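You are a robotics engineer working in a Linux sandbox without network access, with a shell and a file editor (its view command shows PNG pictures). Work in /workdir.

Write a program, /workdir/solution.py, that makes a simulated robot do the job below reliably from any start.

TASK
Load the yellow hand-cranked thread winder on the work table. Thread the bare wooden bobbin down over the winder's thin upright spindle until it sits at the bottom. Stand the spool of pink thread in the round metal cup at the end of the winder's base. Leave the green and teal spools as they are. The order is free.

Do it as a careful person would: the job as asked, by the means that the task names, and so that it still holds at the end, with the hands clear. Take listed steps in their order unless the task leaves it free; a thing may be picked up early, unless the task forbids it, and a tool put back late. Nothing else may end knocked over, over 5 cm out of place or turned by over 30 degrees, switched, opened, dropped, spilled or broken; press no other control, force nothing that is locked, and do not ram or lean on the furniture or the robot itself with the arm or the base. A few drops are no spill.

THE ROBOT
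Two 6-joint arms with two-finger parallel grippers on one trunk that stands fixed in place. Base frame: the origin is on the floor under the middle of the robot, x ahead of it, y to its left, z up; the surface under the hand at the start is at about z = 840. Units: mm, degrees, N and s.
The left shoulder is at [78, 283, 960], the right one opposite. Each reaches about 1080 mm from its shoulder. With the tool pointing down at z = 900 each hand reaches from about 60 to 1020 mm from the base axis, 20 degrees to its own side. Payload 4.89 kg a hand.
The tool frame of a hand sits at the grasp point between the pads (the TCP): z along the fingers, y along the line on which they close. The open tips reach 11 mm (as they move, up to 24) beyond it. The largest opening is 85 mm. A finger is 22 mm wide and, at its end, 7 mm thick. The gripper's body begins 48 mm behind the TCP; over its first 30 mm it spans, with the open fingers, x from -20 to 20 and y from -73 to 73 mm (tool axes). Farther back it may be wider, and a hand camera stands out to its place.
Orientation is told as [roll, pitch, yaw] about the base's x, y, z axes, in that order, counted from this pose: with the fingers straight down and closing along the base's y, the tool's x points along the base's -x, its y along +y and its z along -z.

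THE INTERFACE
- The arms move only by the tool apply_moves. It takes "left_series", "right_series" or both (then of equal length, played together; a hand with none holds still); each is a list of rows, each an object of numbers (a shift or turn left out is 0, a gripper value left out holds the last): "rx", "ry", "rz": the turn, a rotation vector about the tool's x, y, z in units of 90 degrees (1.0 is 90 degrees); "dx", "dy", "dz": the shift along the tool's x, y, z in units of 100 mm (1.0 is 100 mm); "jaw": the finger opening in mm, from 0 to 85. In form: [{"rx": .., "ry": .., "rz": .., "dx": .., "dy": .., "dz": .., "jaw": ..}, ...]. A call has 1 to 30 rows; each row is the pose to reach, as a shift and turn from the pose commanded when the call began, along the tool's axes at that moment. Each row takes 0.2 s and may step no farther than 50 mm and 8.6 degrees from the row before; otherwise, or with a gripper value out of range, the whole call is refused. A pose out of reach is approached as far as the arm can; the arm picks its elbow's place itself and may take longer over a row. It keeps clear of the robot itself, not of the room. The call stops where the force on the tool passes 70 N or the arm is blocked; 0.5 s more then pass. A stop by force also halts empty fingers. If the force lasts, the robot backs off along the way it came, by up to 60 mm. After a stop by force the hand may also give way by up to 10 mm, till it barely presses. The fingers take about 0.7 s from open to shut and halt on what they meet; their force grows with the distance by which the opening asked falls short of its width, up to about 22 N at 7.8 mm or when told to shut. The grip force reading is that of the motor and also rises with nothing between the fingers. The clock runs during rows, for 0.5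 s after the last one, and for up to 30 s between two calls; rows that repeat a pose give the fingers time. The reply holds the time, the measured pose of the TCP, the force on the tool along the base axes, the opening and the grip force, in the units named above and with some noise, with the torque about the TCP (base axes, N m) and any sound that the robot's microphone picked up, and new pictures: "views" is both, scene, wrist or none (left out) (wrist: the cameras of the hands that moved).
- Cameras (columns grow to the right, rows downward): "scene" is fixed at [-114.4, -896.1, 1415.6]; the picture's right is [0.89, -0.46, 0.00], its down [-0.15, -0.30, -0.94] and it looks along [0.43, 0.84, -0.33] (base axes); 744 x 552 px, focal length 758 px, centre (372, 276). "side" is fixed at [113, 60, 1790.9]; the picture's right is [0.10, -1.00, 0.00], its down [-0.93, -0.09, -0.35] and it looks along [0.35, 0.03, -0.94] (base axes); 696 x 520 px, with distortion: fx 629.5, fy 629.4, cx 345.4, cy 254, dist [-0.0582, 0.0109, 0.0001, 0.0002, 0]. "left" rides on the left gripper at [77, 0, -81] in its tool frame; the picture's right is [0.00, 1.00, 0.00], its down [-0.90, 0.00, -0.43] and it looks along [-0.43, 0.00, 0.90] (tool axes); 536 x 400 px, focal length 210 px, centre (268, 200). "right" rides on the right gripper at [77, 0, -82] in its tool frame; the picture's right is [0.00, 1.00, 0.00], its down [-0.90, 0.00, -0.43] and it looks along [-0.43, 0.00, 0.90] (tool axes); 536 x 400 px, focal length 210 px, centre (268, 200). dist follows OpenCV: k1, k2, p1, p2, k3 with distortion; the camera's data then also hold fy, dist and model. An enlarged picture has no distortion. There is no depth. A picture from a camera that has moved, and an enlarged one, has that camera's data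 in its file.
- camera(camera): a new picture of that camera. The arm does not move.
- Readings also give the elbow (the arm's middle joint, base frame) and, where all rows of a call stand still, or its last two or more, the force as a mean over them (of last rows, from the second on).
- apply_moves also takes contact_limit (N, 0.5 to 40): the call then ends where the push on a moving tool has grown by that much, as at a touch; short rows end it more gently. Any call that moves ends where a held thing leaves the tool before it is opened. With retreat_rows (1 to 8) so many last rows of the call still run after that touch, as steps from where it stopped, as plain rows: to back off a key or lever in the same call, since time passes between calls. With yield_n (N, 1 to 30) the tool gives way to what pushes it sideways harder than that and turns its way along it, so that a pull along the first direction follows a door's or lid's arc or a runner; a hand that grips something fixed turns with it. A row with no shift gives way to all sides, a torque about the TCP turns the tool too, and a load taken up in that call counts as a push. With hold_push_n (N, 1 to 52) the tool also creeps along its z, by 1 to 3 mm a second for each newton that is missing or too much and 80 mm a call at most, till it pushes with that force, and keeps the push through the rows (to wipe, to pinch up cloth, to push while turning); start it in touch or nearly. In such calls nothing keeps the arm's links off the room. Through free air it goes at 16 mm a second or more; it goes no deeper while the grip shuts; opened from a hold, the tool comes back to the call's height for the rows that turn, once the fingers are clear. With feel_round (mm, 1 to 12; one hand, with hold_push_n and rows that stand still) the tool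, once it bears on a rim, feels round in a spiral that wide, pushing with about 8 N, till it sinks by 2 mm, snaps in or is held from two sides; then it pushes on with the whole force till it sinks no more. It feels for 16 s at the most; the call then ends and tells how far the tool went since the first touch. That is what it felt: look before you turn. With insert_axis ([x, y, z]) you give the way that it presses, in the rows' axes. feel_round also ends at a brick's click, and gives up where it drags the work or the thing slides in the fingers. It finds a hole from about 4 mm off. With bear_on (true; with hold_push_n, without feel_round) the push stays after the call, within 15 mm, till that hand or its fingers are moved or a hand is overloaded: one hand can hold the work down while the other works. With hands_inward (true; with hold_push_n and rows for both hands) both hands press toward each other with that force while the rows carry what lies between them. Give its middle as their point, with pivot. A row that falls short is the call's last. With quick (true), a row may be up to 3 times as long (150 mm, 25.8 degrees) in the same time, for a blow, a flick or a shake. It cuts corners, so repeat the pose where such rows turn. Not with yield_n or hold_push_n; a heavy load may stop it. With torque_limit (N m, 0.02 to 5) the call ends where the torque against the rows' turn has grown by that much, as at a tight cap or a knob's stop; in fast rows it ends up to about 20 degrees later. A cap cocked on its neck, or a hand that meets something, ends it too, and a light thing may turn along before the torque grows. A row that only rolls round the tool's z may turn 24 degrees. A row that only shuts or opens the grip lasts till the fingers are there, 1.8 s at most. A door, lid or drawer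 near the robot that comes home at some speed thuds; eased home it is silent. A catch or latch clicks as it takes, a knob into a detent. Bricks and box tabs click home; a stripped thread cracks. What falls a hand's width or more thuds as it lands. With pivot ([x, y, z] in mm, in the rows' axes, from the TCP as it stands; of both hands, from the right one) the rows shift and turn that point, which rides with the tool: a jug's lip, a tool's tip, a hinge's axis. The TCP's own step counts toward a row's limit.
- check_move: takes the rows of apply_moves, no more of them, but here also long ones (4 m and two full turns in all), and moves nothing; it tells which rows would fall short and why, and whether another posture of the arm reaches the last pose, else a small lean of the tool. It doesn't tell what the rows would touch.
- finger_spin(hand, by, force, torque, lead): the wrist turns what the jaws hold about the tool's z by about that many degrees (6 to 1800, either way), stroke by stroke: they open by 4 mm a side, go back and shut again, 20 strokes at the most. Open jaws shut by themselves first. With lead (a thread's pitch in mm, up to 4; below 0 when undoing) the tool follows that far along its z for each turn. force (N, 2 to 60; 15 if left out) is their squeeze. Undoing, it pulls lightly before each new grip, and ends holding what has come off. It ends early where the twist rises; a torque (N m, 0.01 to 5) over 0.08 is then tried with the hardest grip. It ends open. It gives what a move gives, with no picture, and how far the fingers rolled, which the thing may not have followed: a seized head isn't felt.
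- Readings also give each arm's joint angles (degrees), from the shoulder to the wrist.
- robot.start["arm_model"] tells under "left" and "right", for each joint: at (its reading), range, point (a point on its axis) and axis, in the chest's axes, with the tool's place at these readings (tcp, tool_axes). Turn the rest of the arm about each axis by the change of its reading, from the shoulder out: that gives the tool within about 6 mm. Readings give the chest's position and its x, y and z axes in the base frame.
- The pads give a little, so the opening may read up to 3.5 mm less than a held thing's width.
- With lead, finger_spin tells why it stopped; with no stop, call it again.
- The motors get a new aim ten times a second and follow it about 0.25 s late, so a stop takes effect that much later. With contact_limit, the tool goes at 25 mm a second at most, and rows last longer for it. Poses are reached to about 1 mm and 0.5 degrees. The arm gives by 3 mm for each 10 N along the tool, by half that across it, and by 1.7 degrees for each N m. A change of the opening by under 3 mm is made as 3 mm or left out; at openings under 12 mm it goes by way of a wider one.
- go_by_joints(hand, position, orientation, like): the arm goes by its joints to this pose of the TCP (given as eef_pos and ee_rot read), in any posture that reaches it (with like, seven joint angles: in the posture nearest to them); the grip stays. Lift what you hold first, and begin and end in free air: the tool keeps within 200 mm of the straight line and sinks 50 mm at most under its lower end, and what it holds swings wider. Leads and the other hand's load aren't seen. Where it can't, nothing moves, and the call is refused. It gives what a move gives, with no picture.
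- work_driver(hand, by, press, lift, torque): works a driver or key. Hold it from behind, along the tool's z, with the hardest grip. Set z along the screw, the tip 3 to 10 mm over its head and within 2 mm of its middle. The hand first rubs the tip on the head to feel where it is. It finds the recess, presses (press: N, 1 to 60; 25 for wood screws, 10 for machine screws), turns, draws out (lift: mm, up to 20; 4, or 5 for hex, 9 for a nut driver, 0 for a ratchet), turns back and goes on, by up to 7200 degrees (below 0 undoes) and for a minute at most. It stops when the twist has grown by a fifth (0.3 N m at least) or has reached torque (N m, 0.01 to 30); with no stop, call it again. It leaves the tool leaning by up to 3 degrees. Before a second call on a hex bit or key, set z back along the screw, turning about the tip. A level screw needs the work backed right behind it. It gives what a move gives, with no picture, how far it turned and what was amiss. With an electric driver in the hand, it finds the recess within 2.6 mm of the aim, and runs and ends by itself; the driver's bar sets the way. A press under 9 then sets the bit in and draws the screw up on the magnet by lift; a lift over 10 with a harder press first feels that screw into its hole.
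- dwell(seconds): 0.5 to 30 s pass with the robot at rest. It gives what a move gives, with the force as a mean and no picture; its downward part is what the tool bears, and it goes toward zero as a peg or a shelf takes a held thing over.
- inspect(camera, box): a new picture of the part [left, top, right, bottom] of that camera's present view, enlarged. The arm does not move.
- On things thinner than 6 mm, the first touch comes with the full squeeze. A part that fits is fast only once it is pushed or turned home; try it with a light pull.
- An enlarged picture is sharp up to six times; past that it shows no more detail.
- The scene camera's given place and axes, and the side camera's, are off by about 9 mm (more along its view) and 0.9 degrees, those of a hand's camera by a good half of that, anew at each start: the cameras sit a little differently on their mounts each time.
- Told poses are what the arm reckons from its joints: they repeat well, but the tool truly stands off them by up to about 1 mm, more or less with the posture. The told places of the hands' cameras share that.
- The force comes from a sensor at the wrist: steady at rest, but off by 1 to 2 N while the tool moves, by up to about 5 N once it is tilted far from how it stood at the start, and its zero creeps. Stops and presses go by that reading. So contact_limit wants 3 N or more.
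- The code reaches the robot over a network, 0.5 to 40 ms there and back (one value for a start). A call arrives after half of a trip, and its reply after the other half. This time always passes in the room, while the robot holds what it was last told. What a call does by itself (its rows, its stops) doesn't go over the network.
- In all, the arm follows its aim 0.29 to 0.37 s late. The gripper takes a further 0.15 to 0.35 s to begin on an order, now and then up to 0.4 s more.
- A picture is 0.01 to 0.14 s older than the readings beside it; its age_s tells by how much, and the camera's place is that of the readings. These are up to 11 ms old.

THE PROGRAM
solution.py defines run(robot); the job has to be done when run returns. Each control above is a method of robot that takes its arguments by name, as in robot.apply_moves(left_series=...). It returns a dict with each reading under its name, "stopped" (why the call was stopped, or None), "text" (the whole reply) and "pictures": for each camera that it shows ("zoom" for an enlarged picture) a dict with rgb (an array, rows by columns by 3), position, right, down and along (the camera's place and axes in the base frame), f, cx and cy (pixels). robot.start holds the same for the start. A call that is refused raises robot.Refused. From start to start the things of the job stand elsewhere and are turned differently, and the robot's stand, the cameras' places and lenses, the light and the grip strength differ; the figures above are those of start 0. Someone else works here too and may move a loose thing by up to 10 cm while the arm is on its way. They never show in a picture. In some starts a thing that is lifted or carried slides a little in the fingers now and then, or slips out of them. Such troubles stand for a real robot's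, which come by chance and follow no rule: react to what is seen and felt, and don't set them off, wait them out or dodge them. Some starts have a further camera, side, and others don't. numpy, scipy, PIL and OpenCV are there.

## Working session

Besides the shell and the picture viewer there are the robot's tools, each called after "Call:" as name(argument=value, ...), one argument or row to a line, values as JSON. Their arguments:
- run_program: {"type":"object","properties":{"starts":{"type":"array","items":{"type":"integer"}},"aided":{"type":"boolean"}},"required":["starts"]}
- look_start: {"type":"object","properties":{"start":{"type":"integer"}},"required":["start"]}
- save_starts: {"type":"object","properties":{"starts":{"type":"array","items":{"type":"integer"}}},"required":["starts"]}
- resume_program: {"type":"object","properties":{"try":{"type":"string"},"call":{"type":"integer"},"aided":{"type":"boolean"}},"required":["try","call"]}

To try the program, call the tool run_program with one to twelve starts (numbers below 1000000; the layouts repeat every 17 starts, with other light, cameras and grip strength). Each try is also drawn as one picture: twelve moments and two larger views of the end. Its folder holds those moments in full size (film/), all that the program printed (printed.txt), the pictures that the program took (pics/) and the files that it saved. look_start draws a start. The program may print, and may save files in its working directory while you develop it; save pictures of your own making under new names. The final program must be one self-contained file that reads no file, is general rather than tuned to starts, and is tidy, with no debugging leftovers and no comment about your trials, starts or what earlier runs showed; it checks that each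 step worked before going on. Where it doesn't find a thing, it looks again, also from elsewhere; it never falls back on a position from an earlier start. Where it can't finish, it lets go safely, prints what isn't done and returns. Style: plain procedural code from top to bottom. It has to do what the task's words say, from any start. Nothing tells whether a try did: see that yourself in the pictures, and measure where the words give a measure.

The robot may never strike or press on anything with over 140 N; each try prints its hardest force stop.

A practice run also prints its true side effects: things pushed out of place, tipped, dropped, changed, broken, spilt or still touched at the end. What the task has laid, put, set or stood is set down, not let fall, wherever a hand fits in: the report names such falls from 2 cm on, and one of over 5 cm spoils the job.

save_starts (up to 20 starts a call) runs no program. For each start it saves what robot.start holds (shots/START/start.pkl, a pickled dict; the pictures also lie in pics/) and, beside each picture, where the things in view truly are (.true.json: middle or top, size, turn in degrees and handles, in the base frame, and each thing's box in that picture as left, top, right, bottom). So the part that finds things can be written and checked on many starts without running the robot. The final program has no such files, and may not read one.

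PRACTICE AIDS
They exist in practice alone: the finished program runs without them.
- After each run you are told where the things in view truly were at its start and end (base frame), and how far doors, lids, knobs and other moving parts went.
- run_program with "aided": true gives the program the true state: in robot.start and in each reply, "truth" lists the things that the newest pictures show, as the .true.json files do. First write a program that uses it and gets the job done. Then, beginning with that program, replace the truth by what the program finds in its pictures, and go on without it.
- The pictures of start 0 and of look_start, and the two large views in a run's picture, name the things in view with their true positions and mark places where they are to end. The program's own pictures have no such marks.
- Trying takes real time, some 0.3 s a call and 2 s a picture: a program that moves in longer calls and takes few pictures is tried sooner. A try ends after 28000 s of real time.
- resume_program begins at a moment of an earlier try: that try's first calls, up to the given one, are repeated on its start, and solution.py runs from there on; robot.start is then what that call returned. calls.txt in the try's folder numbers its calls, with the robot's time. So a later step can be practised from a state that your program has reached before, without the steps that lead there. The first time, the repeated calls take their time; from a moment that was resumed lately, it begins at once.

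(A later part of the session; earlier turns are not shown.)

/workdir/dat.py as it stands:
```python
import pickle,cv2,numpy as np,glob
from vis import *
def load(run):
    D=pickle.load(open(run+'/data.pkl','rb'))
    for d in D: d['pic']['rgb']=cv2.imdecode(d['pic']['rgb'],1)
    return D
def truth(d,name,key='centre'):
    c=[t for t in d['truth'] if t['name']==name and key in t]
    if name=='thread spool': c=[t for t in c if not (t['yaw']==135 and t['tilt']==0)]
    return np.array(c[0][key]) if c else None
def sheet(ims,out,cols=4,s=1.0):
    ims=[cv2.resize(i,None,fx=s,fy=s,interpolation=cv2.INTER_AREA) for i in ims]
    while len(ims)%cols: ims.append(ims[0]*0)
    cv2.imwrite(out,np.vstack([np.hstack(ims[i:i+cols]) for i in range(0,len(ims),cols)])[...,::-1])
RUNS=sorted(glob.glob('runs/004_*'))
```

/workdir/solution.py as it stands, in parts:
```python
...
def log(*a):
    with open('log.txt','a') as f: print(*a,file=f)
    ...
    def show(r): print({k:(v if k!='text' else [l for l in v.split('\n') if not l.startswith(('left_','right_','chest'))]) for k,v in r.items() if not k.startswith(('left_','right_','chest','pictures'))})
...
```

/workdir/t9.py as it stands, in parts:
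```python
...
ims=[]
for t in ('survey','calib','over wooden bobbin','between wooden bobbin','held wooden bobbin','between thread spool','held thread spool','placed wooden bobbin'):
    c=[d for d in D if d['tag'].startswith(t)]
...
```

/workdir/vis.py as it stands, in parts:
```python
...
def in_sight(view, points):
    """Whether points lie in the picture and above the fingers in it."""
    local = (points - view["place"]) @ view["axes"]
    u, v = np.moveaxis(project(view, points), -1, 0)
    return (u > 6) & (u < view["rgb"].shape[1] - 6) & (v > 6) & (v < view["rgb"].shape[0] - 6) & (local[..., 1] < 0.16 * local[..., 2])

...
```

View /workdir/v/a.png

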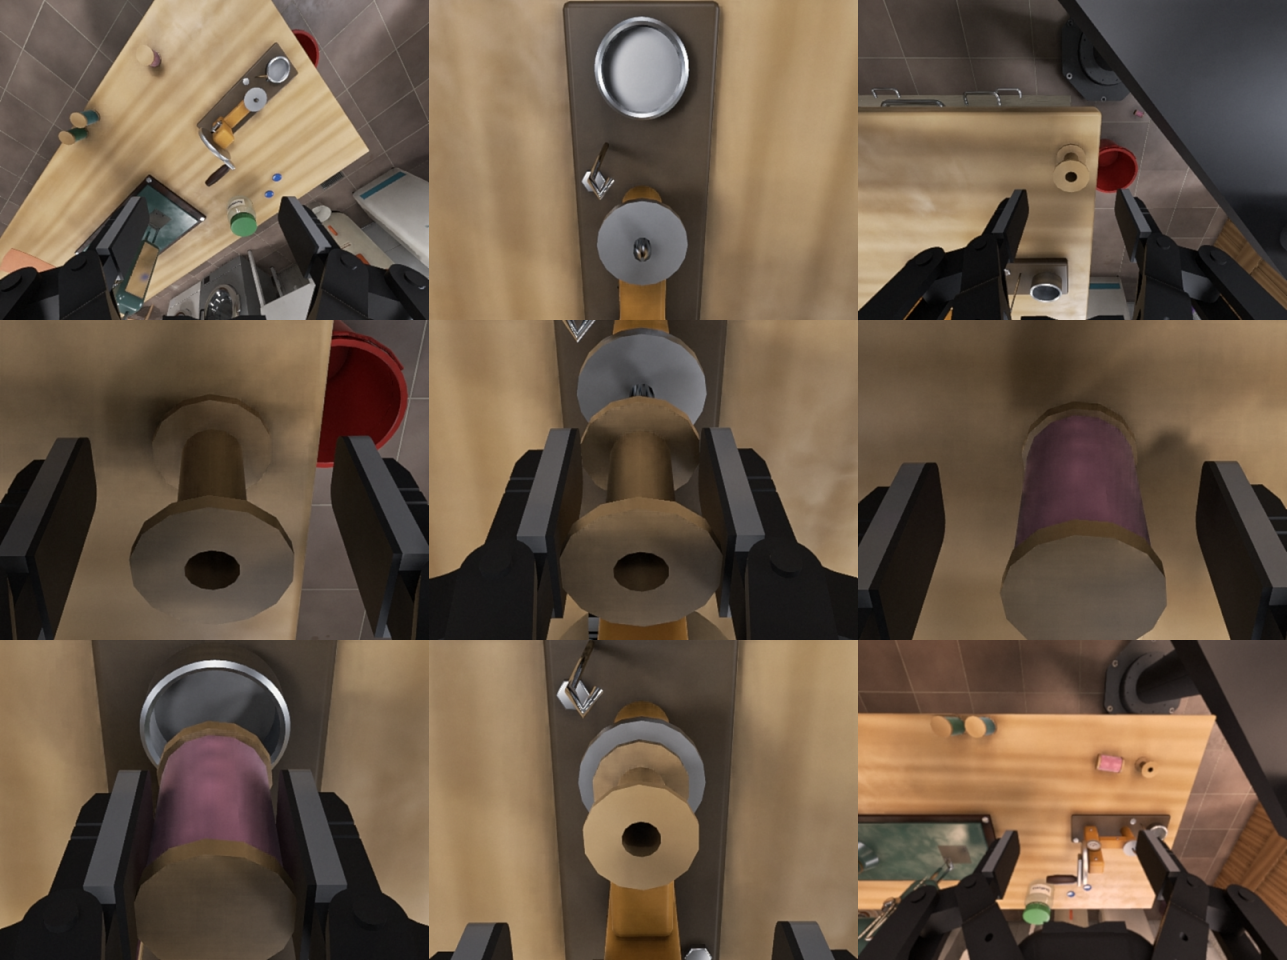

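```bash
cd /workdir && cat t3.py; cat runs/004_start5/log.txt | grep -n -i -B3 -A22 "left the tool" | cut -c1-260 | head -70; grep -l dist shots/*/pics/*right.json shots/*/pics/*left.json | head; cat runs/004_start1/pics/004_zoom.json
```

```text
from dat import *
ims=[]
for run in (RUNS[0],RUNS[4]):
    D=load(run); sp=truth(D[0],'winder spindle','top'); cup=truth(D[0],'winder spool cup','top')+[0,0,15]
    for k in (4,5,6,8):
        v=make_view(D[k]['pic']); u=project(v,cup)
        M=np.float32([[2.5,0,200-2.5*u[0]],[0,2.5,200-2.5*u[1]]])
        ims.append(cv2.warpAffine(v['rgb'],M,(400,400),flags=cv2.INTER_CUBIC))
sheet(ims,'v/a.png',4,1)
19-right [ 460. -127.  883.] -> [460.0, -127.0, 883.2] [0.0, -0.2, 45.0] F [-0.1, 1.0, -0.9] w 31.3 27.2 t 36.1  []
20-right [ 460. -127.  893.] -> [459.9, -126.9, 892.9] [0.0, -0.2, 45.0] F [0.5, 0.4, -0.9] w 31.3 26.6 t 37.1  []
21-HELD (array([ 0.1, -0.1, 17.9]), 0)
22:right [ 460. -127. 1000.] -> [459.9, -127.0, 999.7] [0.1, 0.0, 45.0] F [1.0, 1.0, -0.3] w 20.0 0.0 t 38.3 stopped in row 4 (right hand): the held thing left the tool; the commanded pose is now the measured one []
23-clock: 38.3
24-left_eef_pos: [450.0, 520.1, 1230.2]
25-left_ee_rot: [0.0, -0.1, -0.1]
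26-left_force: [0.0, 0.3, -0.3]
27-left_torque: [-0.05, -0.01, 0.0]
28-left_grip_width: 85.3
29-left_gripper_force: 0.1
30-left_joint angles: [-33.9, -13.6, 0.0, 88.9, 75.4, 89.9, -33.9]
31-left_elbow: [-19.0, 358.9, 1373.0]
32-right_eef_pos: [459.9, -127.0, 999.7]
33-right_ee_rot: [0.1, 0.0, 45.0]
34-right_force: [1.0, 1.0, -0.3]
35-right_torque: [-0.14, 0.13, 0.0]
36-right_grip_width: 20.0
37-right_gripper_force: 0.0
38-right_joint angles: [20.5, 1.7, 0.0, 109.7, 111.3, 89.9, -24.5]
39-right_elbow: [69.0, -408.8, 1385.1]
40-right joints allow a turn about the tool's z of: [200.0, -150.0]
41-chest position: [-0.1, 0.0, 960.0]
42-chest axes: [[1.0, 0.0, -0.0001], [0.0, 1.0, 0.0], [0.0001, 0.0, 1.0]]
43:stopped in row 4 (right hand): the held thing left the tool; the commanded pose is now the measured one
44-clock: 40.8
45-left_eef_pos: [449.9, 520.2, 1230.2]
46-left_ee_rot: [0.0, -0.1, 0.0]
47-left_force: [0.0, 0.5, -0.2]
48-left_mean force: [-0.12, 0.4, -0.17]
49-left_torque: [-0.08, 0.0, 0.0]
50-left_grip_width: 85.3
51-left_gripper_force: 0.1
52-left_joint angles: [-33.9, -13.6, 0.0, 88.9, 75.4, 89.9, -33.9]
53-left_elbow: [-19.0, 358.9, 1373.0]
54-right_eef_pos: [459.9, -127.0, 999.7]
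55-right_ee_rot: [0.1, 0.1, 45.0]
56-right_force: [1.0, 0.8, -0.7]
57-right_mean force: [1.07, 0.87, -0.41]
58-right_torque: [-0.12, 0.13, -0.01]
59-right_grip_width: 0.0
60-right_gripper_force: 21.5
61-right_joint angles: [20.5, 1.7, 0.0, 109.6, 111.3, 90.0, -24.5]
62-right_elbow: [69.0, -408.8, 1385.1]
63-chest position: [-0.2, 0.0, 960.0]
64-chest axes: [[1.0, 0.0, 0.0], [0.0, 1.0, 0.0], [0.0, 0.0, 1.0]]
65-right [ 459.9 -127.  1100. ] -> [459.7, -127.0, 1100.2] [0.1, 0.1, 45.0] F [1.0, -0.1, -0.3] w 85.3 0.2 t 42.3  []cat: runs/004_start1/pics/004_zoom.json: No such file or directory
```

```bash
cd /workdir && python3 - <<'E'
import cv2,numpy as np
ims=[]
for s,box in ((0,(400,20,580,200)),):
    im=cv2.imread(f'shots/{s}/pics/000_scene.png')[box[1]:box[3],box[0]:box[2]]
    ims.append(cv2.resize(im,None,fx=4,fy=4,interpolation=cv2.INTER_CUBIC))
import pickle
from scipy.spatial.transform import Rotation as Rot
d=pickle.load(open('shots/0/start.pkl','rb')); p=d['pictures']['scene']
A=np.column_stack([p['right'],p['down'],p['along']]); R=np.diag([-1.,1,-1]); t=np.array(d['right_eef_pos'])
w=85;tip=11
S=[(x,s*(w/2+3.5),tip-3.5-k*8,3.5) for x in(-7.5,7.5) for s in(-1,1) for k in range(3)]
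S+=[(0,s*(w/2+y),z,r) for s in(-1,1) for y,z,r in((12,tip-32,12),(14,tip-50,15),(11,-58,20),(6,-80,22))]
S+=[(85,0,-97,28),(50,0,-110,22),(0,0,-105,42),(0,0,-145,45)]
im=(np.clip((ims[0]/255.)**0.6,0,1)*255).astype(np.uint8)
for x,y,z,r in S:
    q=(t+R@[x,y,z]-p['position'])@A; uv=(q[:2]/q[2]*p['f']+[p['cx'],p['cy']]-[400,20])*4
    cv2.circle(im,tuple(uv.astype(int)),int(r*p['f']/q[2]*4),(0,255,0),1,cv2.LINE_AA)
cv2.imwrite('v/a.png',im)
E
```

```text
(no output)
```

View /workdir/v/a.png

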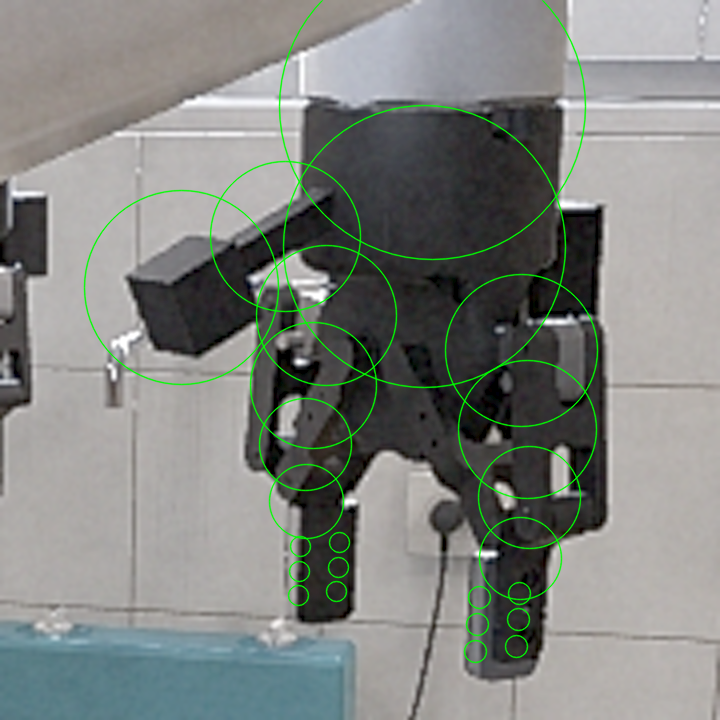

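```bash
cd /workdir && cat > main.py <<'E'
"""Load the thread winder: the bobbin goes on the spindle, the pink spool in the cup.

The right hand does the job with its own camera. Round things are found by matching their outlines
with the edges in its pictures. Lengths are in mm and angles in degrees. A pose is
[x, y, z, roll, pitch, yaw] in the base frame. The winder's frame has its origin on the table under
the spindle, its first axis toward the cup and its third axis up.
"""
from itertools import product
from types import SimpleNamespace

import cv2
import numpy as np
from scipy.ndimage import distance_transform_edt, maximum_filter1d
from scipy.optimize import least_squares
from scipy.spatial.transform import Rotation

UP = np.array([0.0, 0.0, 1.0])
TABLE_HEIGHT = 840.0
RIGHT_ARM_AXIS = np.array([60.0, -420.0])
LEFT_HAND_PARKED = np.array([450.0, 520.0, 1230.0, 0.0, 0.0, 0.0])

# Round things: stacked cylinders (radius, from, to along the axis) and further edges (radius, height).
# "seat" is a place in the winder's frame: that of a part, or where a loose thing's middle has to end.
# "grip" is the point to hold, along the axis, and "depth" how far beyond the TCP that point should lie.
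DISC = {"solids": [(20.9, -6, 0)], "rings": [], "seat": np.array([0, 0, 76.0])}
CUP = {"solids": [(23.0, -16.5, 0)], "rings": [(19.8, 0)], "seat": np.array([73, 0, 28.5])}
BOBBIN = {"name": "wooden bobbin", "thread": "none", "height": 40.0, "grip": 18.5, "depth": -8.0,
          "solids": [(15.7, -20, -16.9), (7.8, -16.9, 16.9), (15.7, 16.9, 20)], "rings": [(5.3, -20), (5.3, 20)],
          "seat": np.array([0, 0, 96.0]), "play": 3.0, "undone": "the bobbin does not sit on the spindle"}
SPOOL = {"name": "pink spool", "thread": "pink", "height": 50.0, "grip": 15.0, "depth": 3.0,
         "solids": [(15.9, -25, -21), (14.5, -21, 21), (15.9, 21, 25)], "rings": [],
         "seat": np.array([73, 0, 41.0]), "play": 6.0, "undone": "the pink spool does not stand in the cup"}
FLANGE_RADIUS = 16.0

# Obstacles in the winder's frame: a rectangle (two ranges), a radius added all round, and the top.
WINDER = [(-2000, 2000, -2000, 2000, 0, 0),  # table
          (-129, 106, -37.5, 37.5, 0, 12),  # base
          (-92, 0, -12, 12, 0, 68),  # beam
          (-97, -66, -15, 24, 0, 134),  # tower
          (-178, -96, -48, 48, 0, 155),  # wheel and crank
          (29, 39, 3, 19, 0, 101),  # thread guide
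          (0, 0, 0, 0, 21, 76),  # disc
          (0, 0, 0, 0, 4, 94),  # spindle
          (73, 73, 0, 0, 23, 30)]  # cup

TRAVEL_HEIGHT = 200.0
CARRY_MARGIN = 16.0
CARRY_PACE = 15.0
ATTEMPTS = 12


class Setback(Exception):
    """A step did not work out; the hand is freed and the thing is looked for afresh."""


# ---------------------------------------------------------------- geometry

def unit(vectors):
    return vectors / np.linalg.norm(vectors, axis=-1, keepdims=True)


def lattice(spans, step):
    ticks = [np.arange(-round(span / step), round(span / step) + 1) * step for span in spans]
    return np.stack(np.meshgrid(*ticks, indexing="ij"), -1).reshape(-1, len(spans))


def leaning(lean, heading):
    lean, heading = np.radians([lean, heading])
    return np.array([np.sin(lean) * np.cos(heading), np.sin(lean) * np.sin(heading), np.cos(lean)])


def heading_of(vector):
    return np.degrees(np.arctan2(vector[1], vector[0]))


def frame_along(axis, hint):
    side = unit(np.cross(axis, hint + np.array([1e-3, 2e-3, 0])))
    return np.column_stack([np.cross(side, axis), side, axis])


def tool_axes(pose):
    return Rotation.from_euler("xyz", pose[3:], degrees=True).as_matrix() * [-1, 1, -1]


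def pose_at(point, in_tool, angles):
    """The pose with these angles that brings a point of the tool's frame to a point of the base frame."""
    pose = np.concatenate([point, angles]).astype(float)
    pose[:3] -= tool_axes(pose) @ in_tool
    return pose


def raised(pose, lift):
    return pose + [0, 0, lift, 0, 0, 0]


def half_height(shape, axis):
    return shape["height"] / 2 * abs(axis[2]) + FLANGE_RADIUS * np.linalg.norm(axis[:2])


def from_winder(job, points):
    return job.origin + points @ job.frame.T


def to_winder(job, points):
    return (points - job.origin) @ job.frame


# ---------------------------------------------------------------- pictures

def make_view(picture, mount):
    axes = Rotation.from_matrix(np.column_stack([picture["right"], picture["down"], picture["along"]]))
    view = {"told": (np.array(picture["position"], float), axes.as_matrix()), "f": picture["f"],
            "middle": np.array([picture["cx"], picture["cy"]]), "rgb": picture["rgb"].astype(np.float32), "edges": {}}
    return remount(view, mount)


def remount(view, mount):
    """The view with the camera's told place corrected by the mount's error (shift, rotation vector)."""
    place, axes = view["told"]
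    return dict(view, place=place + axes @ mount[:3],
                axes=axes @ Rotation.from_rotvec(mount[3:], degrees=True).as_matrix())


def project(view, points):
    local = (points - view["place"]) @ view["axes"]
    return view["f"] * local[..., :2] / np.maximum(local[..., 2:], 1.0) + view["middle"] - 0.5


def in_sight(view, points):
    """Whether points lie in the picture and above the fingers in it."""
    local = (points - view["place"]) @ view["axes"]
    pixels = project(view, points)
    inside = ((pixels > 6) & (pixels < np.array(view["rgb"].shape[1::-1]) - 6)).all(-1)
    return inside & (local[..., 1] < 0.16 * local[..., 2])


def sample(image, pixels):
    flat = pixels.reshape(-1, 2).astype(np.float32)
    count = len(flat)
    flat = np.pad(flat, ((0, -count % 1024), (0, 0))).reshape(-1, 1024, 2)
    values = cv2.remap(image, flat, None, cv2.INTER_LINEAR)
    return values.reshape(len(flat) * 1024, -1)[:count].reshape(pixels.shape[:-1] + image.shape[2:])


def tint(view, points):
    """Redness and blueness at these points, as logarithms of the ratios to green."""
    logs = np.log(sample(view["rgb"], project(view, points)) + 8)
    return logs[..., ::2] - logs[..., 1:2]


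def edge_field(view, spread):
    """The directions of the picture's edges as doubled angles, whatever their contrast, spread by some pixels."""
    spread = round(spread * 2) / 2
    if spread not in view["edges"]:
        if spread:
            field = cv2.GaussianBlur(edge_field(view, 0), (0, 0), spread) * (1 + spread ** 2 / 1.5) ** 0.5
        else:
            smooth = cv2.GaussianBlur(view["rgb"], (0, 0), 0.9)
            level = cv2.GaussianBlur(view["rgb"], (0, 0), 4.0) + 25
            gx = cv2.Scharr(smooth, -1, 1, 0) / 32 / level
            gy = cv2.Scharr(smooth, -1, 0, 1) / 32 / level
            xx, yy, xy = (gx * gx).mean(2), (gy * gy).mean(2), (gx * gy).mean(2)
            energy = cv2.GaussianBlur(xx + yy, (0, 0), 2.0) + 0.010 ** 2
            field = np.dstack([xx - yy, 2 * xy]) / (2 * energy[..., None])
        view["edges"][spread] = field
    return view["edges"][spread]


def outline(shape, centre, axis, eye, count):
    """Points on those edges of a shape that the eye sees, each with its step along the edge."""
    frame = frame_along(axis, eye - centre)
    eye = (eye - centre) @ frame
    angle = (np.arange(count) + 0.5) * 2 * np.pi / count
    radial = np.column_stack([np.cos(angle), np.sin(angle), np.zeros(count)])
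    around = np.cross(UP, radial) * 2 * np.pi / count
    circles = shape["rings"] + [(radius, end) for radius, *ends in shape["solids"] for end in ends]
    points = [radius * radial + height * UP for radius, height in circles]
    steps = [radius * around for radius, _ in circles]
    for (radius, low, high), sign in product(shape["solids"], (-1, 1)):
        if eye[0] > radius:
            pieces = max(1, round((high - low) * count / 100))
            heights = low + (np.arange(pieces)[:, None] + 0.5) * (high - low) / pieces
            cosine = radius / eye[0]
            points.append(radius * np.array([cosine, sign * np.sqrt(1 - cosine ** 2), 0]) + heights * UP)
            steps.append(np.tile(UP * (high - low) / pieces, (pieces, 1)))
    points, steps = np.vstack(points), np.vstack(steps)

    rays = eye - points + 1e-6
    squares = (rays[:, :2] ** 2).sum(1)
    nearest = -(points[:, :2] * rays[:, :2]).sum(1) / squares
    seen = np.ones(len(points), bool)
    for radius, low, high in shape["solids"]:
        outside = (points[:, :2] ** 2).sum(1) - (radius - 0.05) ** 2
        half = np.sqrt(np.maximum(nearest ** 2 - outside / squares, 0))
        ends = np.sort((np.array([[low + 0.05], [high - 0.05]]) - points[:, 2]) / rays[:, 2], axis=0)
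        seen &= np.minimum(nearest + half, ends[1]) <= np.maximum(np.maximum(nearest - half, ends[0]), 0)
    return centre + points[seen] @ frame.T, steps[seen] @ frame.T


def edge_match(view, shape, centre, axis, shifts, blur, count):
    """For each shift of the shape, how well its outline follows the picture's edges (0 to about 1)."""
    points, steps = outline(shape, centre, axis, view["place"], count)
    du, dv = (project(view, points + steps / 2) - project(view, points - steps / 2)).T
    length = np.hypot(du, dv) + 1e-6
    weights = np.column_stack([dv * dv - du * du, -2 * du * dv]) / length[:, None] / length.sum()
    scale = view["f"] / max((centre - view["place"]) @ view["axes"][:, 2], 1.0)
    field = sample(edge_field(view, min(blur * scale, 12)), project(view, points + shifts[:, None]))
    return (field * weights).sum((1, 2))


def sighting(shape, centre, axis=UP, match=0.0):
    return SimpleNamespace(shape=shape, centre=centre, axis=axis, match=match)


def best_first(things):
    return sorted(things, key=lambda thing: -thing.match)


def slide_fit(views, thing, spans, step=2.0, frame=np.eye(3), finest=0.125):
    """Shift a thing over ever finer grids to where its outline matches best."""
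    centre = thing.centre
    while True:
        shifts = lattice(spans, step) @ frame.T
        match = np.mean([edge_match(view, thing.shape, centre, thing.axis, shifts, 0.6 * step, 32 if step > 1 else 64)
                         for view in views], 0)
        centre = centre + shifts[match.argmax()]
        if step <= finest:
            return sighting(thing.shape, centre, thing.axis, match.max())
        spans = np.minimum(spans, 1.5 * step)
        step /= 2


def ray_fit(view, thing, span):
    """Fit a thing in one view, which tells its distance less well than its direction."""
    frame = frame_along(unit(thing.centre - view["place"]), view["axes"][:, 0]) * [1, 1, 4]
    return slide_fit([view], thing, [span, span, span / 4], frame=frame)


def lean_fit(views, thing, pivots):
    """Turn a fitted thing about the pivots for as long as its outline matches clearly better."""
    for angle in (16, 8, 8, 4):
        for pivot, sign in product(pivots, (-1, 1)):
            axis = Rotation.from_rotvec(sign * angle * pivot, degrees=True).apply(thing.axis)
            turned = slide_fit(views, sighting(thing.shape, thing.centre, axis), [4, 4, 4])
            if turned.match > thing.match + 0.015:
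                thing = turned
    return thing


def sweep(views, shape, axis, tiles):
    """The best place for a shape in each tile of 39 mm, the best first."""
    shifts = lattice([18, 18, 0], 3.0)
    found = []
    for tile in tiles:
        total, count = np.zeros(len(shifts)), np.zeros(len(shifts))
        for view in views:
            seen = in_sight(view, tile + shifts)
            if seen.any():
                total += seen * edge_match(view, shape, tile, axis, shifts, 1.2, 24)
                count += seen
        match = total / np.maximum(count, 1)
        found.append(sighting(shape, tile + shifts[match.argmax()], axis, match.max()))
    return best_first(found)


def distinct(things):
    kept = []
    for thing in best_first(things):
        if all(np.linalg.norm((thing.centre - other.centre)[:2]) > 24 for other in kept):
            kept.append(thing)
    return kept


def thread_on(job, views, thing):
    """The thread on a thing, from the view that shows its side best: "pink", "other" or "none"."""
    view = min(views, key=lambda view: abs(unit(view["place"] - thing.centre) @ thing.axis))
    frame = frame_along(thing.axis, view["place"] - thing.centre)
    side = np.array([14.5 * leaning(90, angle) + height * UP for angle in (-30, 0, 30) for height in (-8, 0, 8)])
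    red, blue = np.median(tint(view, thing.centre + side @ frame.T), 0) - job.wood
    if 0.06 < red < 0.65 and blue > 0.15 and red + blue > 0.38:
        return "pink"
    return "other" if red < -0.17 else "none"


# ---------------------------------------------------------------- the arm

def hand_pose(job, hand="right"):
    return np.array([*job.reading[hand + "_eef_pos"], *job.reading[hand + "_ee_rot"]], float)


def spaced(waypoints, pace, turn):
    """Poses through the waypoints, at most pace mm and turn degrees apart."""
    poses = [waypoints[0]]
    for goal in waypoints[1:]:
        change = goal - poses[-1]
        count = int(max(np.linalg.norm(change[:3]) / pace, np.abs(change[3:]).sum() / turn)) + 1
        poses += list(poses[-1] + change * np.arange(1, count + 1)[:, None] / count)
    return np.array(poses)


def rows_for(start, poses):
    axes = tool_axes(start)
    rows = []
    for pose in poses:
        shift = (pose[:3] - start[:3]) @ axes / 100
        turn = Rotation.from_matrix(axes.T @ tool_axes(pose)).as_rotvec(degrees=True) / 90
        rows.append(dict(zip(("dx", "dy", "dz", "rx", "ry", "rz"), np.concatenate([shift, turn]).tolist())))
    return rows


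def follow(job, waypoints, pace=40.0, hand="right", **options):
    """Move through the waypoints; tells whether the hand arrived. Only a touch that was asked for may stop it."""
    poses = spaced([hand_pose(job, hand), *waypoints], pace, 7.0)[1:]
    for first in range(0, len(poses), 24):
        part = poses[first:first + 24]
        rows = rows_for(hand_pose(job, hand), part)
        job.reading = job.robot.apply_moves(**{hand + "_series": rows + rows[-1:]}, **options)
        stopped = job.reading["stopped"]
        if stopped and ("contact_limit" not in options or "left the tool" in stopped):
            raise Setback(stopped)
        if stopped or np.abs(hand_pose(job, hand) - part[-1]).max() > 4:
            return False
    return True


def arrive(job, waypoints, pace=40.0, **options):
    if not follow(job, waypoints, pace, **options):
        raise Setback("the hand did not get to its place")


def set_jaw(job, opening):
    job.reading = job.robot.apply_moves(right_series=[{"jaw": float(opening)}] * 2)
    return job.reading["right_grip_width"]


def overhead_route(job, goal):
    """Up, across above everything on the table, and down to the goal."""
    return [raised(pose, max(job.origin[2] + TRAVEL_HEIGHT - pose[2], 0)) for pose in (hand_pose(job), goal)] + [goal]


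def reachable(job, goal):
    poses = spaced([hand_pose(job), *overhead_route(job, goal)], 200, 45)
    return "every row is in reach" in job.robot.check_move(right_series=rows_for(poses[0], poses[1:]))["text"]


def look(job, point=None, radius=None):
    """A picture of the right hand's camera: all of it, or enlarged round a point."""
    place, axes, lens = job.lens
    size = np.array(lens["rgb"].shape[1::-1])
    low, high = np.zeros(2), size
    if point is not None:
        pose = hand_pose(job)
        local = ((point - pose[:3]) @ tool_axes(pose) - place) @ axes
        scale = lens["f"] / max(local[2], 20.0)
        half = np.clip(radius * scale / size[1], 0.09, 0.5) * size
        middle = np.clip(local[:2] * scale + lens["middle"], half, size - half)
        low, high = middle - half, middle + half
    reply = job.robot.inspect(camera="right", box=[round(float(edge)) for edge in (*low, *high)])
    return make_view(reply["pictures"]["zoom"], job.mount)


# ---------------------------------------------------------------- keeping clear

def hand_spheres(job, pose, openings):
    """Spheres (x, y, z in the winder's frame, radius) round the hand, its wrist and what it holds."""
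    spheres = [(85, 0, -97, 24), (55, 0, -112, 18), (0, 0, -70, 22), (0, 0, -105, 42), (0, 0, -145, 45),
               (0, 0, -190, 50), (0, 0, -242, 60)]
    for opening, side in product(openings, (-1, 1)):
        tip = np.sqrt(57.15 ** 2 - (opening / 2 - 5.4) ** 2) - 33
        finger = [(x, 3.5, tip - back, 3.5) for x in (-7.5, 0, 7.5) for back in (3.5, 11, 19)]
        finger += [(0, 6, tip - 28, 11), (0, 17, tip - 44, 16), (0, 14, tip - 70, 20), (0, 8, tip - 95, 22)]
        spheres += [(x, side * (opening / 2 + y), z, radius) for x, y, z, radius in finger]
    if job.held:
        frame = frame_along(job.held.axis, UP)
        face = [np.zeros(3)] + [(FLANGE_RADIUS - 3) * leaning(90, angle) for angle in range(0, 360, 36)]
        spheres += [(*job.held.centre + frame @ (point + end * (job.held.shape["height"] / 2 - 3) * UP), 3)
                    for point in face for end in (-1, 1)]
    spheres = np.array(spheres, float)
    axes = tool_axes(pose)
    wrist = pose[:3] - 242 * axes[:, 2]
    reach = wrist[:2] - RIGHT_ARM_AXIS
    across = leaning(90, heading_of(reach) - np.degrees(np.arcsin(min(127 / np.linalg.norm(reach), 1))) - 90)
    forearm = wrist - 100 * unit(np.cross(across, axes[:, 2])) + np.outer([0, 127], across)
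    places = np.vstack([pose[:3] + spheres[:, :3] @ axes.T, forearm])
    return to_winder(job, places), np.append(spheres[:, 3], [60, 60])


def offsets(job, places):
    """For each place and obstacle: the level distance between them, and the height over the obstacle's top."""
    boxes = np.array(WINDER + job.obstacles, float)
    beside = np.maximum(np.maximum(boxes[:, 0:4:2] - places[:, None, :2], places[:, None, :2] - boxes[:, 1:4:2]), 0)
    return np.maximum(np.linalg.norm(beside, axis=2) - boxes[:, 4], 0), places[:, 2:] - boxes[:, 5]


def clearance(job, pose, opening):
    """The least gap between the hand, open or gripping, and the obstacles; the held thing is left out."""
    empty = SimpleNamespace(**dict(vars(job), held=None))
    places, radii = hand_spheres(empty, pose, (opening, 2 * FLANGE_RADIUS))
    level, over = offsets(job, places)
    return (np.hypot(level, np.maximum(over, 0)) - radii[:, None]).min()


def carrying_height(job, pose):
    """The lowest height of the TCP at which the hand and its load pass safely over the obstacles."""
    places, radii = hand_spheres(job, pose, (2 * FLANGE_RADIUS,))
    level, over = offsets(job, places)
    return pose[2] + CARRY_MARGIN - (over - radii[:, None])[level < radii[:, None] + 6].min()


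def easiest(job, options):
    """Of options (cost, pose, opening): the one in reach that is cheapest, roomiest and leans least away."""
    ranked = []
    for cost, pose, opening in options:
        gap = clearance(job, pose, opening)
        if gap > 2.5:
            wrist_ahead = max(-tool_axes(pose)[0, 2], 0)
            ranked.append((cost - min(gap, 14) + 25 * wrist_ahead + abs(pose[5] - job.yaw) / 45, pose, opening))
    for _, pose, opening in sorted(ranked, key=lambda option: option[0])[:60]:
        if reachable(job, pose):
            return pose, opening
    raise Setback("no room for the hand")


# ---------------------------------------------------------------- finding the winder

def winder_candidates(view, table):
    """Pairs of a disc and a cup, the right way apart and in line with the yellow beam, the best first."""
    tiles = lattice([270, 390, 0], 39.0) + [*view["place"][:2] + [100, 0], table]
    discs, cups = ([slide_fit([view], part, [2, 2, 0], 1.0, finest=1)
                    for part in sweep([view], shape, UP, tiles + shape["seat"][2] * UP)[:10]] for shape in (DISC, CUP))
    pairs = []
    for disc, cup in product(discs, cups):
        along = (cup.centre - disc.centre) * [1, 1, 0]
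        if abs(np.linalg.norm(along) - CUP["seat"][0]) < 9:
            beam = disc.centre - np.outer([30, 37, 44, 51], unit(along)) - 8 * UP
            if np.median(tint(view, beam)[:, 1]) < np.median(tint(view, disc.centre + lattice([8, 8, 0], 8))[:, 1]) - 0.25:
                pairs.append((disc, cup))
    return sorted(pairs, key=lambda pair: -pair[0].match - pair[1].match)


def find_winder(job):
    for (x, y, yaw), rise in zip([(450, 60, 0), (530, 0, 0), (400, -170, 0), (380, 150, -45), (520, -150, 60),
                                  (450, 60, 30), (450, 60, -30)], (0, 0, 0, 0, 0, 35, -35)):
        follow(job, [np.array([x, y, TABLE_HEIGHT + 330, 0, 0, yaw])])
        for parts in winder_candidates(look(job), TABLE_HEIGHT + rise)[:2]:
            view = look(job, (parts[0].centre + parts[1].centre) / 2, 80)
            parts = [ray_fit(view, part, 8) for part in parts]
            if min(part.match for part in parts) > 0.45:
                return parts
    raise Setback("the winder was not found")


def adjust(sights, places):
    """The mount's error and the parts' places that best explain sights (told camera, part's number, seen place)."""
    def errors(unknowns):
        turn = Rotation.from_rotvec(unknowns[3:6], degrees=True).as_matrix()
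        guessed = unknowns[6:].reshape(-1, 3)
        misses = [unknowns[:3] / 5, unknowns[3:6] / 0.6, (guessed - places).ravel() / 30]
        for (place, axes), number, seen in sights:
            miss = ((guessed[number] - place) @ axes - unknowns[:3]) @ turn - seen
            along = miss @ unit(seen)
            misses += [(miss - along * unit(seen)) / 0.15, [along / 2]]
        return np.concatenate(misses)

    unknowns = least_squares(errors, np.append(np.zeros(6), places), loss="soft_l1").x
    return unknowns[:6], unknowns[6:].reshape(-1, 3)


def measure_winder(job):
    """Look at the disc and the cup from all round: that gives their places and how the camera really sits."""
    places = np.array([part.centre for part in find_winder(job)])
    sights = []
    for roll, pitch, yaw, aim in ((0, 0, 0, (0, 0, 230)), (0, 0, 90, (35, 0, 140)), (0, -20, 45, (20, 30, 160)),
                                  (20, 0, 0, (35, 0, 170)), (0, 0, -90, (35, 0, 130)), (0, -20, -45, (35, 0, 170)),
                                  (0, 0, -45, (20, -40, 125))):
        follow(job, [pose_at([*places.mean(0)[:2], places[0, 2]], aim, [roll, pitch, yaw])])
        view = look(job, places.mean(0), 75)
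        for number, shape in enumerate((DISC, CUP)):
            part = ray_fit(view, sighting(shape, places[number]), 14)
            if part.match > 0.45:
                sights.append((view["told"], number, (part.centre - view["place"]) @ view["axes"]))
        job.mount, places = adjust(sights, places)
    along = (places[1] - places[0]) * [1, 1, 0]
    if len(sights) < 9 or abs(np.linalg.norm(along) - CUP["seat"][0]) > 2:
        raise Setback("the winder could not be measured")
    job.origin = places[0] - DISC["seat"]
    job.frame = frame_along(UP, along)
    job.yaw = (heading_of(along) + 100) % 180 - 100


# ---------------------------------------------------------------- finding the loose things

def survey(job, turn):
    """Pictures of the table round the winder; each turn takes them from elsewhere."""
    yaw, spread = ((0, 0), (45, 30), (-45, 60))[turn]
    views = []
    for x, y in ((20, 30 + spread), (-130 - spread / 2, 30), (-130, -180 - spread), (20 + spread / 2, -190 - spread)):
        follow(job, overhead_route(job, np.array([*job.origin + [x, y, 240], 0, 0, yaw])))
        views.append(look(job))

    grid = lattice([400, 400, 0], 10.0)
    points = from_winder(job, grid)
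    tints = np.array([np.where(in_sight(view, points)[:, None], tint(view, points), np.nan) for view in views])
    by_the_base = (np.abs(grid[:, 0]) < 80) & (np.abs(np.abs(grid[:, 1]) - 90) < 30)
    job.wood = np.nanmedian(tints[:, by_the_base], axis=(0, 1))
    bare = (np.abs(tints - job.wood).max(2) < 0.13).any(0)
    room = 10 * distance_transform_edt(np.pad(bare.reshape(81, 81), 1))[1:-1, 1:-1].ravel()
    job.bare_spots = [(spot, free) for spot, free in zip(grid, room) if free > 40 and not (spot % 20).any()]
    return views


def scan(job, views, shape, axis):
    """Where on the table a thing with this axis may be, with the thread that each of these shows."""
    tiles = job.origin + lattice([275, 350, 0], 39.0) + [-50, -90, half_height(shape, axis)]
    found = []
    for thing in sweep(views, shape, axis, tiles)[:12]:
        showing = [view for view in views if in_sight(view, thing.centre)]
        if showing:
            thing = slide_fit(showing, thing, [2, 2, 0], 1.0, finest=0.5)
            thing.thread = thread_on(job, showing, thing)
            found.append(thing)
    return found


def look_twice(job, point, turn=0):
    """Enlarged pictures of a place from two sides."""
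    views = []
    for yaw in ((45, -45), (45, 135), (-90, 0))[turn]:
        height = point[2] - job.origin[2]
        follow(job, overhead_route(job, pose_at(point, [-40, 0, max(TRAVEL_HEIGHT - height, 130)], [0, 0, yaw])))
        views.append(look(job, point, 62))
    return views


def examine(job, guess, turn):
    """Look closely at a candidate; gives it as it really stands, leans or lies, or None if it is not the thing."""
    shape = guess.shape
    views = look_twice(job, guess.centre, turn)
    thing = slide_fit(views, sighting(shape, guess.centre), [18, 18, 10])
    if thing.match < 0.45:
        ground = guess.centre[2] - half_height(shape, guess.axis)
        axes = [leaning(lean, heading) for lean in (22, 45, 68) for heading in range(0, 360, 24)]
        axes += [leaning(90, heading) for heading in range(0, 180, 12)]
        rough = [slide_fit(views, sighting(shape, np.append(guess.centre[:2], ground + half_height(shape, axis) + 6), axis),
                           [18, 18, 9], 3.0, finest=3) for axis in axes]
        fine = [lean_fit(views, slide_fit(views, each, [3, 3, 3]), frame_along(each.axis, UP).T[:2])
                for each in best_first(rough)[:3]]
        thing = best_first([thing] + fine)[0]
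    return thing if thing.match > 0.3 and thread_on(job, views, thing) == shape["thread"] else None


def note_obstacles(job, things):
    job.obstacles = []
    for thing in things:
        u, v, height = to_winder(job, thing.centre)
        job.obstacles.append((u, u, v, v, FLANGE_RADIUS + 2, height + thing.shape["height"] / 2))


def find(job, shape):
    """Search the table for a thing, more widely each time, and note what else stands there."""
    for turn in range(3):
        views = survey(job, turn)
        spools = [thing for thing in scan(job, views, SPOOL, UP) if thing.thread != "none"]
        bobbins = [thing for thing in scan(job, views, BOBBIN, UP) if thing.thread == "none"]
        standing = distinct([thing for thing in spools + bobbins if thing.match > 0.33])
        guesses = [thing for thing in standing if thing.thread == shape["thread"]]
        if turn or not guesses or guesses[0].match < 0.42:
            for heading in range(0, 180, 15):
                guesses += [thing for thing in scan(job, views, shape, leaning(90, heading))
                            if thing.thread == shape["thread"]]
        guesses = distinct(guesses)[:1 + 2 * turn]
        if turn:
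            guesses += [sighting(shape, from_winder(job, other["seat"])) for other in (BOBBIN, SPOOL)]
        for guess in guesses:
            thing = examine(job, guess, turn)
            if thing:
                note_obstacles(job, [other for other in standing + job.loaded
                                     if np.linalg.norm((other.centre - thing.centre)[:2]) > 26])
                return thing
    return None


def is_seated(job, shape):
    seat = from_winder(job, shape["seat"])
    views = look_twice(job, seat)
    thing = slide_fit(views, sighting(shape, seat), [8, 8, 14])
    miss = thing.centre - seat
    return (thing.match > 0.3 and np.linalg.norm(miss[:2]) < shape["play"] and abs(miss[2]) < 3
            and thread_on(job, views, thing) == shape["thread"])


# ---------------------------------------------------------------- handling

def standing_angles(axis):
    """The roll and pitch of the hand that set an axis of the tool's frame upright."""
    x, y, z = axis * [-1, 1, -1] * (-1 if axis[2] > 0 else 1)
    return np.degrees([np.arctan2(y, z), -np.arctan2(x, np.hypot(y, z))])


def grip_options(thing):
    """Ways to take a thing by its nearer end; those cost least that let the hand stand it upright easily."""
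    shape = thing.shape
    if abs(thing.axis[2]) > 0.99:
        yaws = range(-105, 176, 15)
    else:
        yaws = [yaw for yaw in heading_of(thing.axis) + np.array([-180, 0, 180]) if -105 <= yaw <= 175]
    options = []
    for yaw, pitch in product(yaws, (0, -15, 15, -30, 30, -40, 50)):
        axes = tool_axes([0, 0, 0, 0, pitch, yaw])
        standing = standing_angles(thing.axis @ axes)[1]
        can_stand = -46 < standing < 56
        cost = (abs(standing) + abs(pitch)) / 4 + (0 if can_stand else 60)
        point = thing.centre - can_stand * shape["grip"] * thing.axis * np.sign(thing.axis @ axes[:, 2])
        for depth, opening in product((shape["depth"], 8, 12, 16), (60, 44)):
            options.append((cost + (depth - shape["depth"]) / 3 + (60 - opening) / 4,
                            pose_at(point, [0, 0, depth], [0, pitch, yaw]), opening))
    return options


def pick(job, thing):
    """Go down on a thing, checking on the way that it still is where it was seen, and grip it."""
    pose, opening = easiest(job, grip_options(thing))
    set_jaw(job, opening)
    arrive(job, overhead_route(job, raised(pose, 60)))
    for lift in (60, 0):
        for _ in range(4):
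            arrive(job, [raised(pose, lift)], contact_limit=6)
            seen = slide_fit([look(job, thing.centre, 48)], thing, [12, 12, 0])
            drift = seen.centre - thing.centre
            if seen.match < 0.25 or np.linalg.norm(drift) > 7:
                raise Setback("it is no longer where it was seen")
            thing, pose = seen, pose + [*drift, 0, 0, 0]
            if np.linalg.norm(drift) < 1.3:
                break
        else:
            raise Setback("it does not keep still")
    pose = hand_pose(job)
    axes = tool_axes(pose)
    job.held = sighting(thing.shape, (thing.centre - pose[:3]) @ axes * [1, 0, 1], thing.axis @ axes)
    set_jaw(job, 0)
    carry(job, pose)
    check_held(job)


def holding(job):
    return job.held is not None and 12 < job.reading["right_grip_width"] < 38


def check_held(job):
    """See that the thing is still in the fingers, and just where."""
    if not holding(job):
        raise Setback("it is not in the fingers")
    pose = hand_pose(job)
    axes = tool_axes(pose)
    thing = sighting(job.held.shape, pose[:3] + axes @ job.held.centre, axes @ job.held.axis)
    views = [look(job, thing.centre, 48)]
    thing = lean_fit(views, slide_fit(views, thing, [10, 2, 20], frame=axes), [axes[:, 1]])
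    if thing.match < 0.25:
        raise Setback("it cannot be made out in the fingers")
    job.held = sighting(thing.shape, (thing.centre - pose[:3]) @ axes, thing.axis @ axes)


def standing_pose(job, centre, yaw):
    return pose_at(centre, job.held.centre, [*standing_angles(job.held.axis), yaw])


def carry(job, goal):
    """Take the held thing to just above the goal, slowly and no higher than what is in the way demands."""
    path = spaced([hand_pose(job), goal], CARRY_PACE - 3, 6.0)
    path[:, 2] = maximum_filter1d([carrying_height(job, pose) for pose in path], 3)
    first = raised(path[0], max(hand_pose(job)[2] - path[0, 2], 0))
    arrive(job, [first, *path[1:]], CARRY_PACE)


def lower(job, goal):
    """Go down till the held thing touches; gives how far above the goal that was."""
    follow(job, [raised(goal, -6)], 10.0, contact_limit=5)
    return hand_pose(job)[2] - goal[2]


def release(job):
    """Open the fingers, unless they have shut on nothing, and rise clear."""
    width = job.reading["right_grip_width"]
    if 5 < width < 42:
        set_jaw(job, width + 17)
    job.held = None
    follow(job, overhead_route(job, hand_pose(job))[:1], 25.0)


def put_in_seat(job):
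    shape = job.held.shape
    if np.abs(standing_angles(job.held.axis)).max() > 20:
        raise Setback("it has to be stood up and taken anew")
    side = np.sign(to_winder(job, hand_pose(job)[:3])[1])
    for place in (shape["seat"] + [0, 85 * side, 0], shape["seat"]):
        carry(job, standing_pose(job, from_winder(job, place), job.yaw))
        check_held(job)
    for nudge in [np.zeros(3)] * 2 + [0.6 * shape["play"] * leaning(90, angle) for angle in range(0, 360, 60)]:
        goal = standing_pose(job, from_winder(job, shape["seat"] + nudge), job.yaw)
        if clearance(job, goal, 49) < 2:
            raise Setback("this grip leaves the fingers no room at the seat")
        carry(job, goal)
        if lower(job, goal) < 4:
            return release(job)
        carry(job, goal)
        check_held(job)
    raise Setback("it does not go down into its seat")


def set_down(job):
    """Put the held thing on a bare spot of the table nearby, upright if the grip allows."""
    angles = standing_angles(job.held.axis)
    if not -48 < angles[1] < 58:
        angles = np.zeros(2)
    height = half_height(job.held.shape, tool_axes([0, 0, 0, *angles, 0]) @ job.held.axis)
    here = to_winder(job, hand_pose(job)[:3])
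    spots = []
    for spot, free in job.bare_spots:
        free = min(free, offsets(job, spot[None])[0][0, 1:].min())
        spots.append((np.linalg.norm((spot - here)[:2]) / 20 - min(free, 80) / 4, from_winder(job, spot + height * UP)))
    options = [(cost, pose_at(centre, job.held.centre, [*angles, yaw]), 49)
               for cost, centre in sorted(spots, key=lambda spot: spot[0])[:12] for yaw in range(-105, 176, 30)]
    goal, _ = easiest(job, options)
    carry(job, goal)
    check_held(job)
    if angles.any():
        centre = goal[:3] + tool_axes(goal) @ job.held.centre
        goal = standing_pose(job, np.append(centre[:2], job.origin[2] + height), goal[5])
        carry(job, goal)
    lower(job, raised(goal, -15))


def free_hand(job):
    """Set down whatever is in the fingers, if need be straight below them, and rise clear."""
    for _ in range(2):
        if job.held:
            job.reading = job.robot.dwell(seconds=1.5)
        if not holding(job):
            break
        try:
            set_down(job)
            break
        except Setback as setback:
            print("Setting down:", setback)
    else:
        pose = hand_pose(job)
        lower(job, raised(pose, job.origin[2] + 25 - pose[2]))
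    release(job)


def load(job, shape):
    """Bring one thing to its seat; tells whether it was then seen to sit there."""
    for _ in range(ATTEMPTS):
        try:
            free_hand(job)
            if shape["name"] in job.touched and is_seated(job, shape):
                return True
            thing = find(job, shape)
            if thing is None:
                print("The", shape["name"], "was not found.")
                return False
            job.touched.add(shape["name"])
            pick(job, thing)
            put_in_seat(job)
        except (Setback, job.robot.Refused) as setback:
            print("The", shape["name"] + ":", setback)
    return False


# ---------------------------------------------------------------- the job

def prepare(job):
    """Move the left hand out of the way, learn the right hand's camera and measure the winder."""
    picture = job.robot.start["pictures"].get("right") or job.robot.camera(camera="right")["pictures"]["right"]
    lens = make_view(picture, job.mount)
    pose = hand_pose(job)
    job.lens = ((lens["place"] - pose[:3]) @ tool_axes(pose), tool_axes(pose).T @ lens["axes"], lens)
    for _ in range(3):
        try:
            follow(job, [LEFT_HAND_PARKED], hand="left")
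            measure_winder(job)
            return True
        except (Setback, job.robot.Refused) as setback:
            print("The winder:", setback)
            job.mount = np.zeros(6)
    return False


def run(robot):
    job = SimpleNamespace(robot=robot, reading=robot.start, mount=np.zeros(6), held=None, touched=set(),
                          loaded=[], obstacles=[], bare_spots=[])
    if not prepare(job):
        print("Not done: the winder was not found, so neither the bobbin nor the pink spool is loaded.")
        return

    undone = []
    for shape in (BOBBIN, SPOOL):
        if load(job, shape):
            job.loaded.append(sighting(shape, from_winder(job, shape["seat"])))
        else:
            undone.append(shape["undone"])
    if BOBBIN["undone"] not in undone and not load(job, BOBBIN):
        undone.append(BOBBIN["undone"])

    try:
        free_hand(job)
    except (Setback, robot.Refused) as setback:
        undone.append(f"the hand is not clear ({setback})")
    print("Not done: " + "; ".join(undone) + "." if undone else "The winder is loaded.")
E
cat > hooks.py <<'E'


# ---- development logging
import time as _time
np.set_printoptions(precision=2, suppress=True, linewidth=220)
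def _log(*a):
    with open('log.txt', 'a') as f: print(*a, file=f)
def _fmt(x):
    if isinstance(x, SimpleNamespace) and hasattr(x, 'centre'):
        return f"<{x.shape.get('name','part')} {x.centre} ax {x.axis} m {x.match:.2f} {getattr(x,'thread','')}>"
    if isinstance(x, (list, tuple)): return '[' + ', '.join(_fmt(y) for y in x[:5]) + ']'
    return str(x)
_last = {}
def _true(job):
    t = _last.get('truth') or []
    return [(x['name'][:6], x['centre'], x['tilt'], x['yaw']) for x in t if x['name'] in ('wooden bobbin', 'thread spool') and not (x['yaw'] == 135 and x['tilt'] == 0)]
class _Spy:
    def __init__(s, robot): s._r = robot; s.start = robot.start; s.Refused = robot.Refused; s.n = 0; s.p = 0
    def __getattr__(s, k):
        f = getattr(s._r, k)
        def g(**kw):
            r = f(**kw); s.n += 1
            if k == 'inspect': s.p += 1; _last['truth'] = r.get('truth'); _log(f'  #{s.n} pic {s.p}', _true(None) or '')
            if k in ('apply_moves', 'dwell'):
                _log(f'  #{s.n} t', r['clock'], r['right_eef_pos'], r['right_ee_rot'], 'F', r['right_force'], 'w', r['right_grip_width'], r['right_gripper_force'], (r['stopped'] or '')[:70], [l[:150] for l in r['text'].split('\n') if 'sound' in l or 'reach' in l or 'heard' in l] or '')
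            if k == 'check_move' and 'every row' not in r['text']: _log('  check', r['text'][:170])
            return r
        return g
def _wrap(name, show):
    f = globals()[name]
    def g(*a, **k):
        t = _time.process_time()
        try: r = f(*a, **k)
        except Setback as e:
            _log(name, 'SETBACK', e); raise
        s = show(a, r)
        if s is not None: _log(name, s, f'({_time.process_time()-t:.1f}s)')
        return r
    globals()[name] = g
_wrap('ray_fit', lambda a, r: _fmt(r))
_wrap('measure_winder', lambda a, r: f'origin {a[0].origin} u {a[0].frame[:,0]} mount {a[0].mount}')
_wrap('scan', lambda a, r: _fmt(best_first(r)) if a[3][2] > .9 else _fmt(best_first(r)[:2]))
_wrap('examine', lambda a, r: _fmt(a[1]) + ' -> ' + _fmt(r))
_wrap('find', lambda a, r: f'obst {np.array(a[0].obstacles)[:, [0,2,5]].tolist() if a[0].obstacles else []} spots {len(a[0].bare_spots)} wood {a[0].wood}' if 0 else f'obst {[np.round(o)[[0,2,5]].tolist() for o in a[0].obstacles]} spots {len(a[0].bare_spots)} wood {a[0].wood}')
_wrap('easiest', lambda a, r: f'{r[0]} open {r[1]} gap {clearance(a[0], r[0], r[1]):.1f}')
_wrap('check_held', lambda a, r: _fmt(a[0].held) + ' abs ' + str(hand_pose(a[0])[:3] + tool_axes(hand_pose(a[0])) @ a[0].held.centre))
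_wrap('lower', lambda a, r: f'{r:.1f}')
_wrap('is_seated', lambda a, r: r)
_wrap('pick', lambda a, r: 'ok')
_wrap('put_in_seat', lambda a, r: 'ok')
_wrap('set_down', lambda a, r: 'ok')
import sys as _sys
_sf = slide_fit
def slide_fit(*a, **k):
    r = _sf(*a, **k)
    who = _sys._getframe(1).f_code.co_name
    if who in ('pick', 'is_seated', 'check_held') or (who == 'examine' and 'finest' not in k): _log('    fit in', who, _fmt(r))
    return r
_lf = lean_fit
def lean_fit(*a, **k):
    r = _lf(*a, **k)
    if r is not a[1]: _log('    lean', _fmt(r))
    return r
_run = run
def run(robot):
    _run(_Spy(robot))
E
cat > build.sh <<'E'
#!/bin/bash
cd /workdir; cat main.py "$@" > solution.py; python3 -c "import ast;ast.parse(open('solution.py').read())" && wc -l solution.py
E
chmod +x build.sh; ./build.sh hooks.py
```

```text
875 solution.py
```

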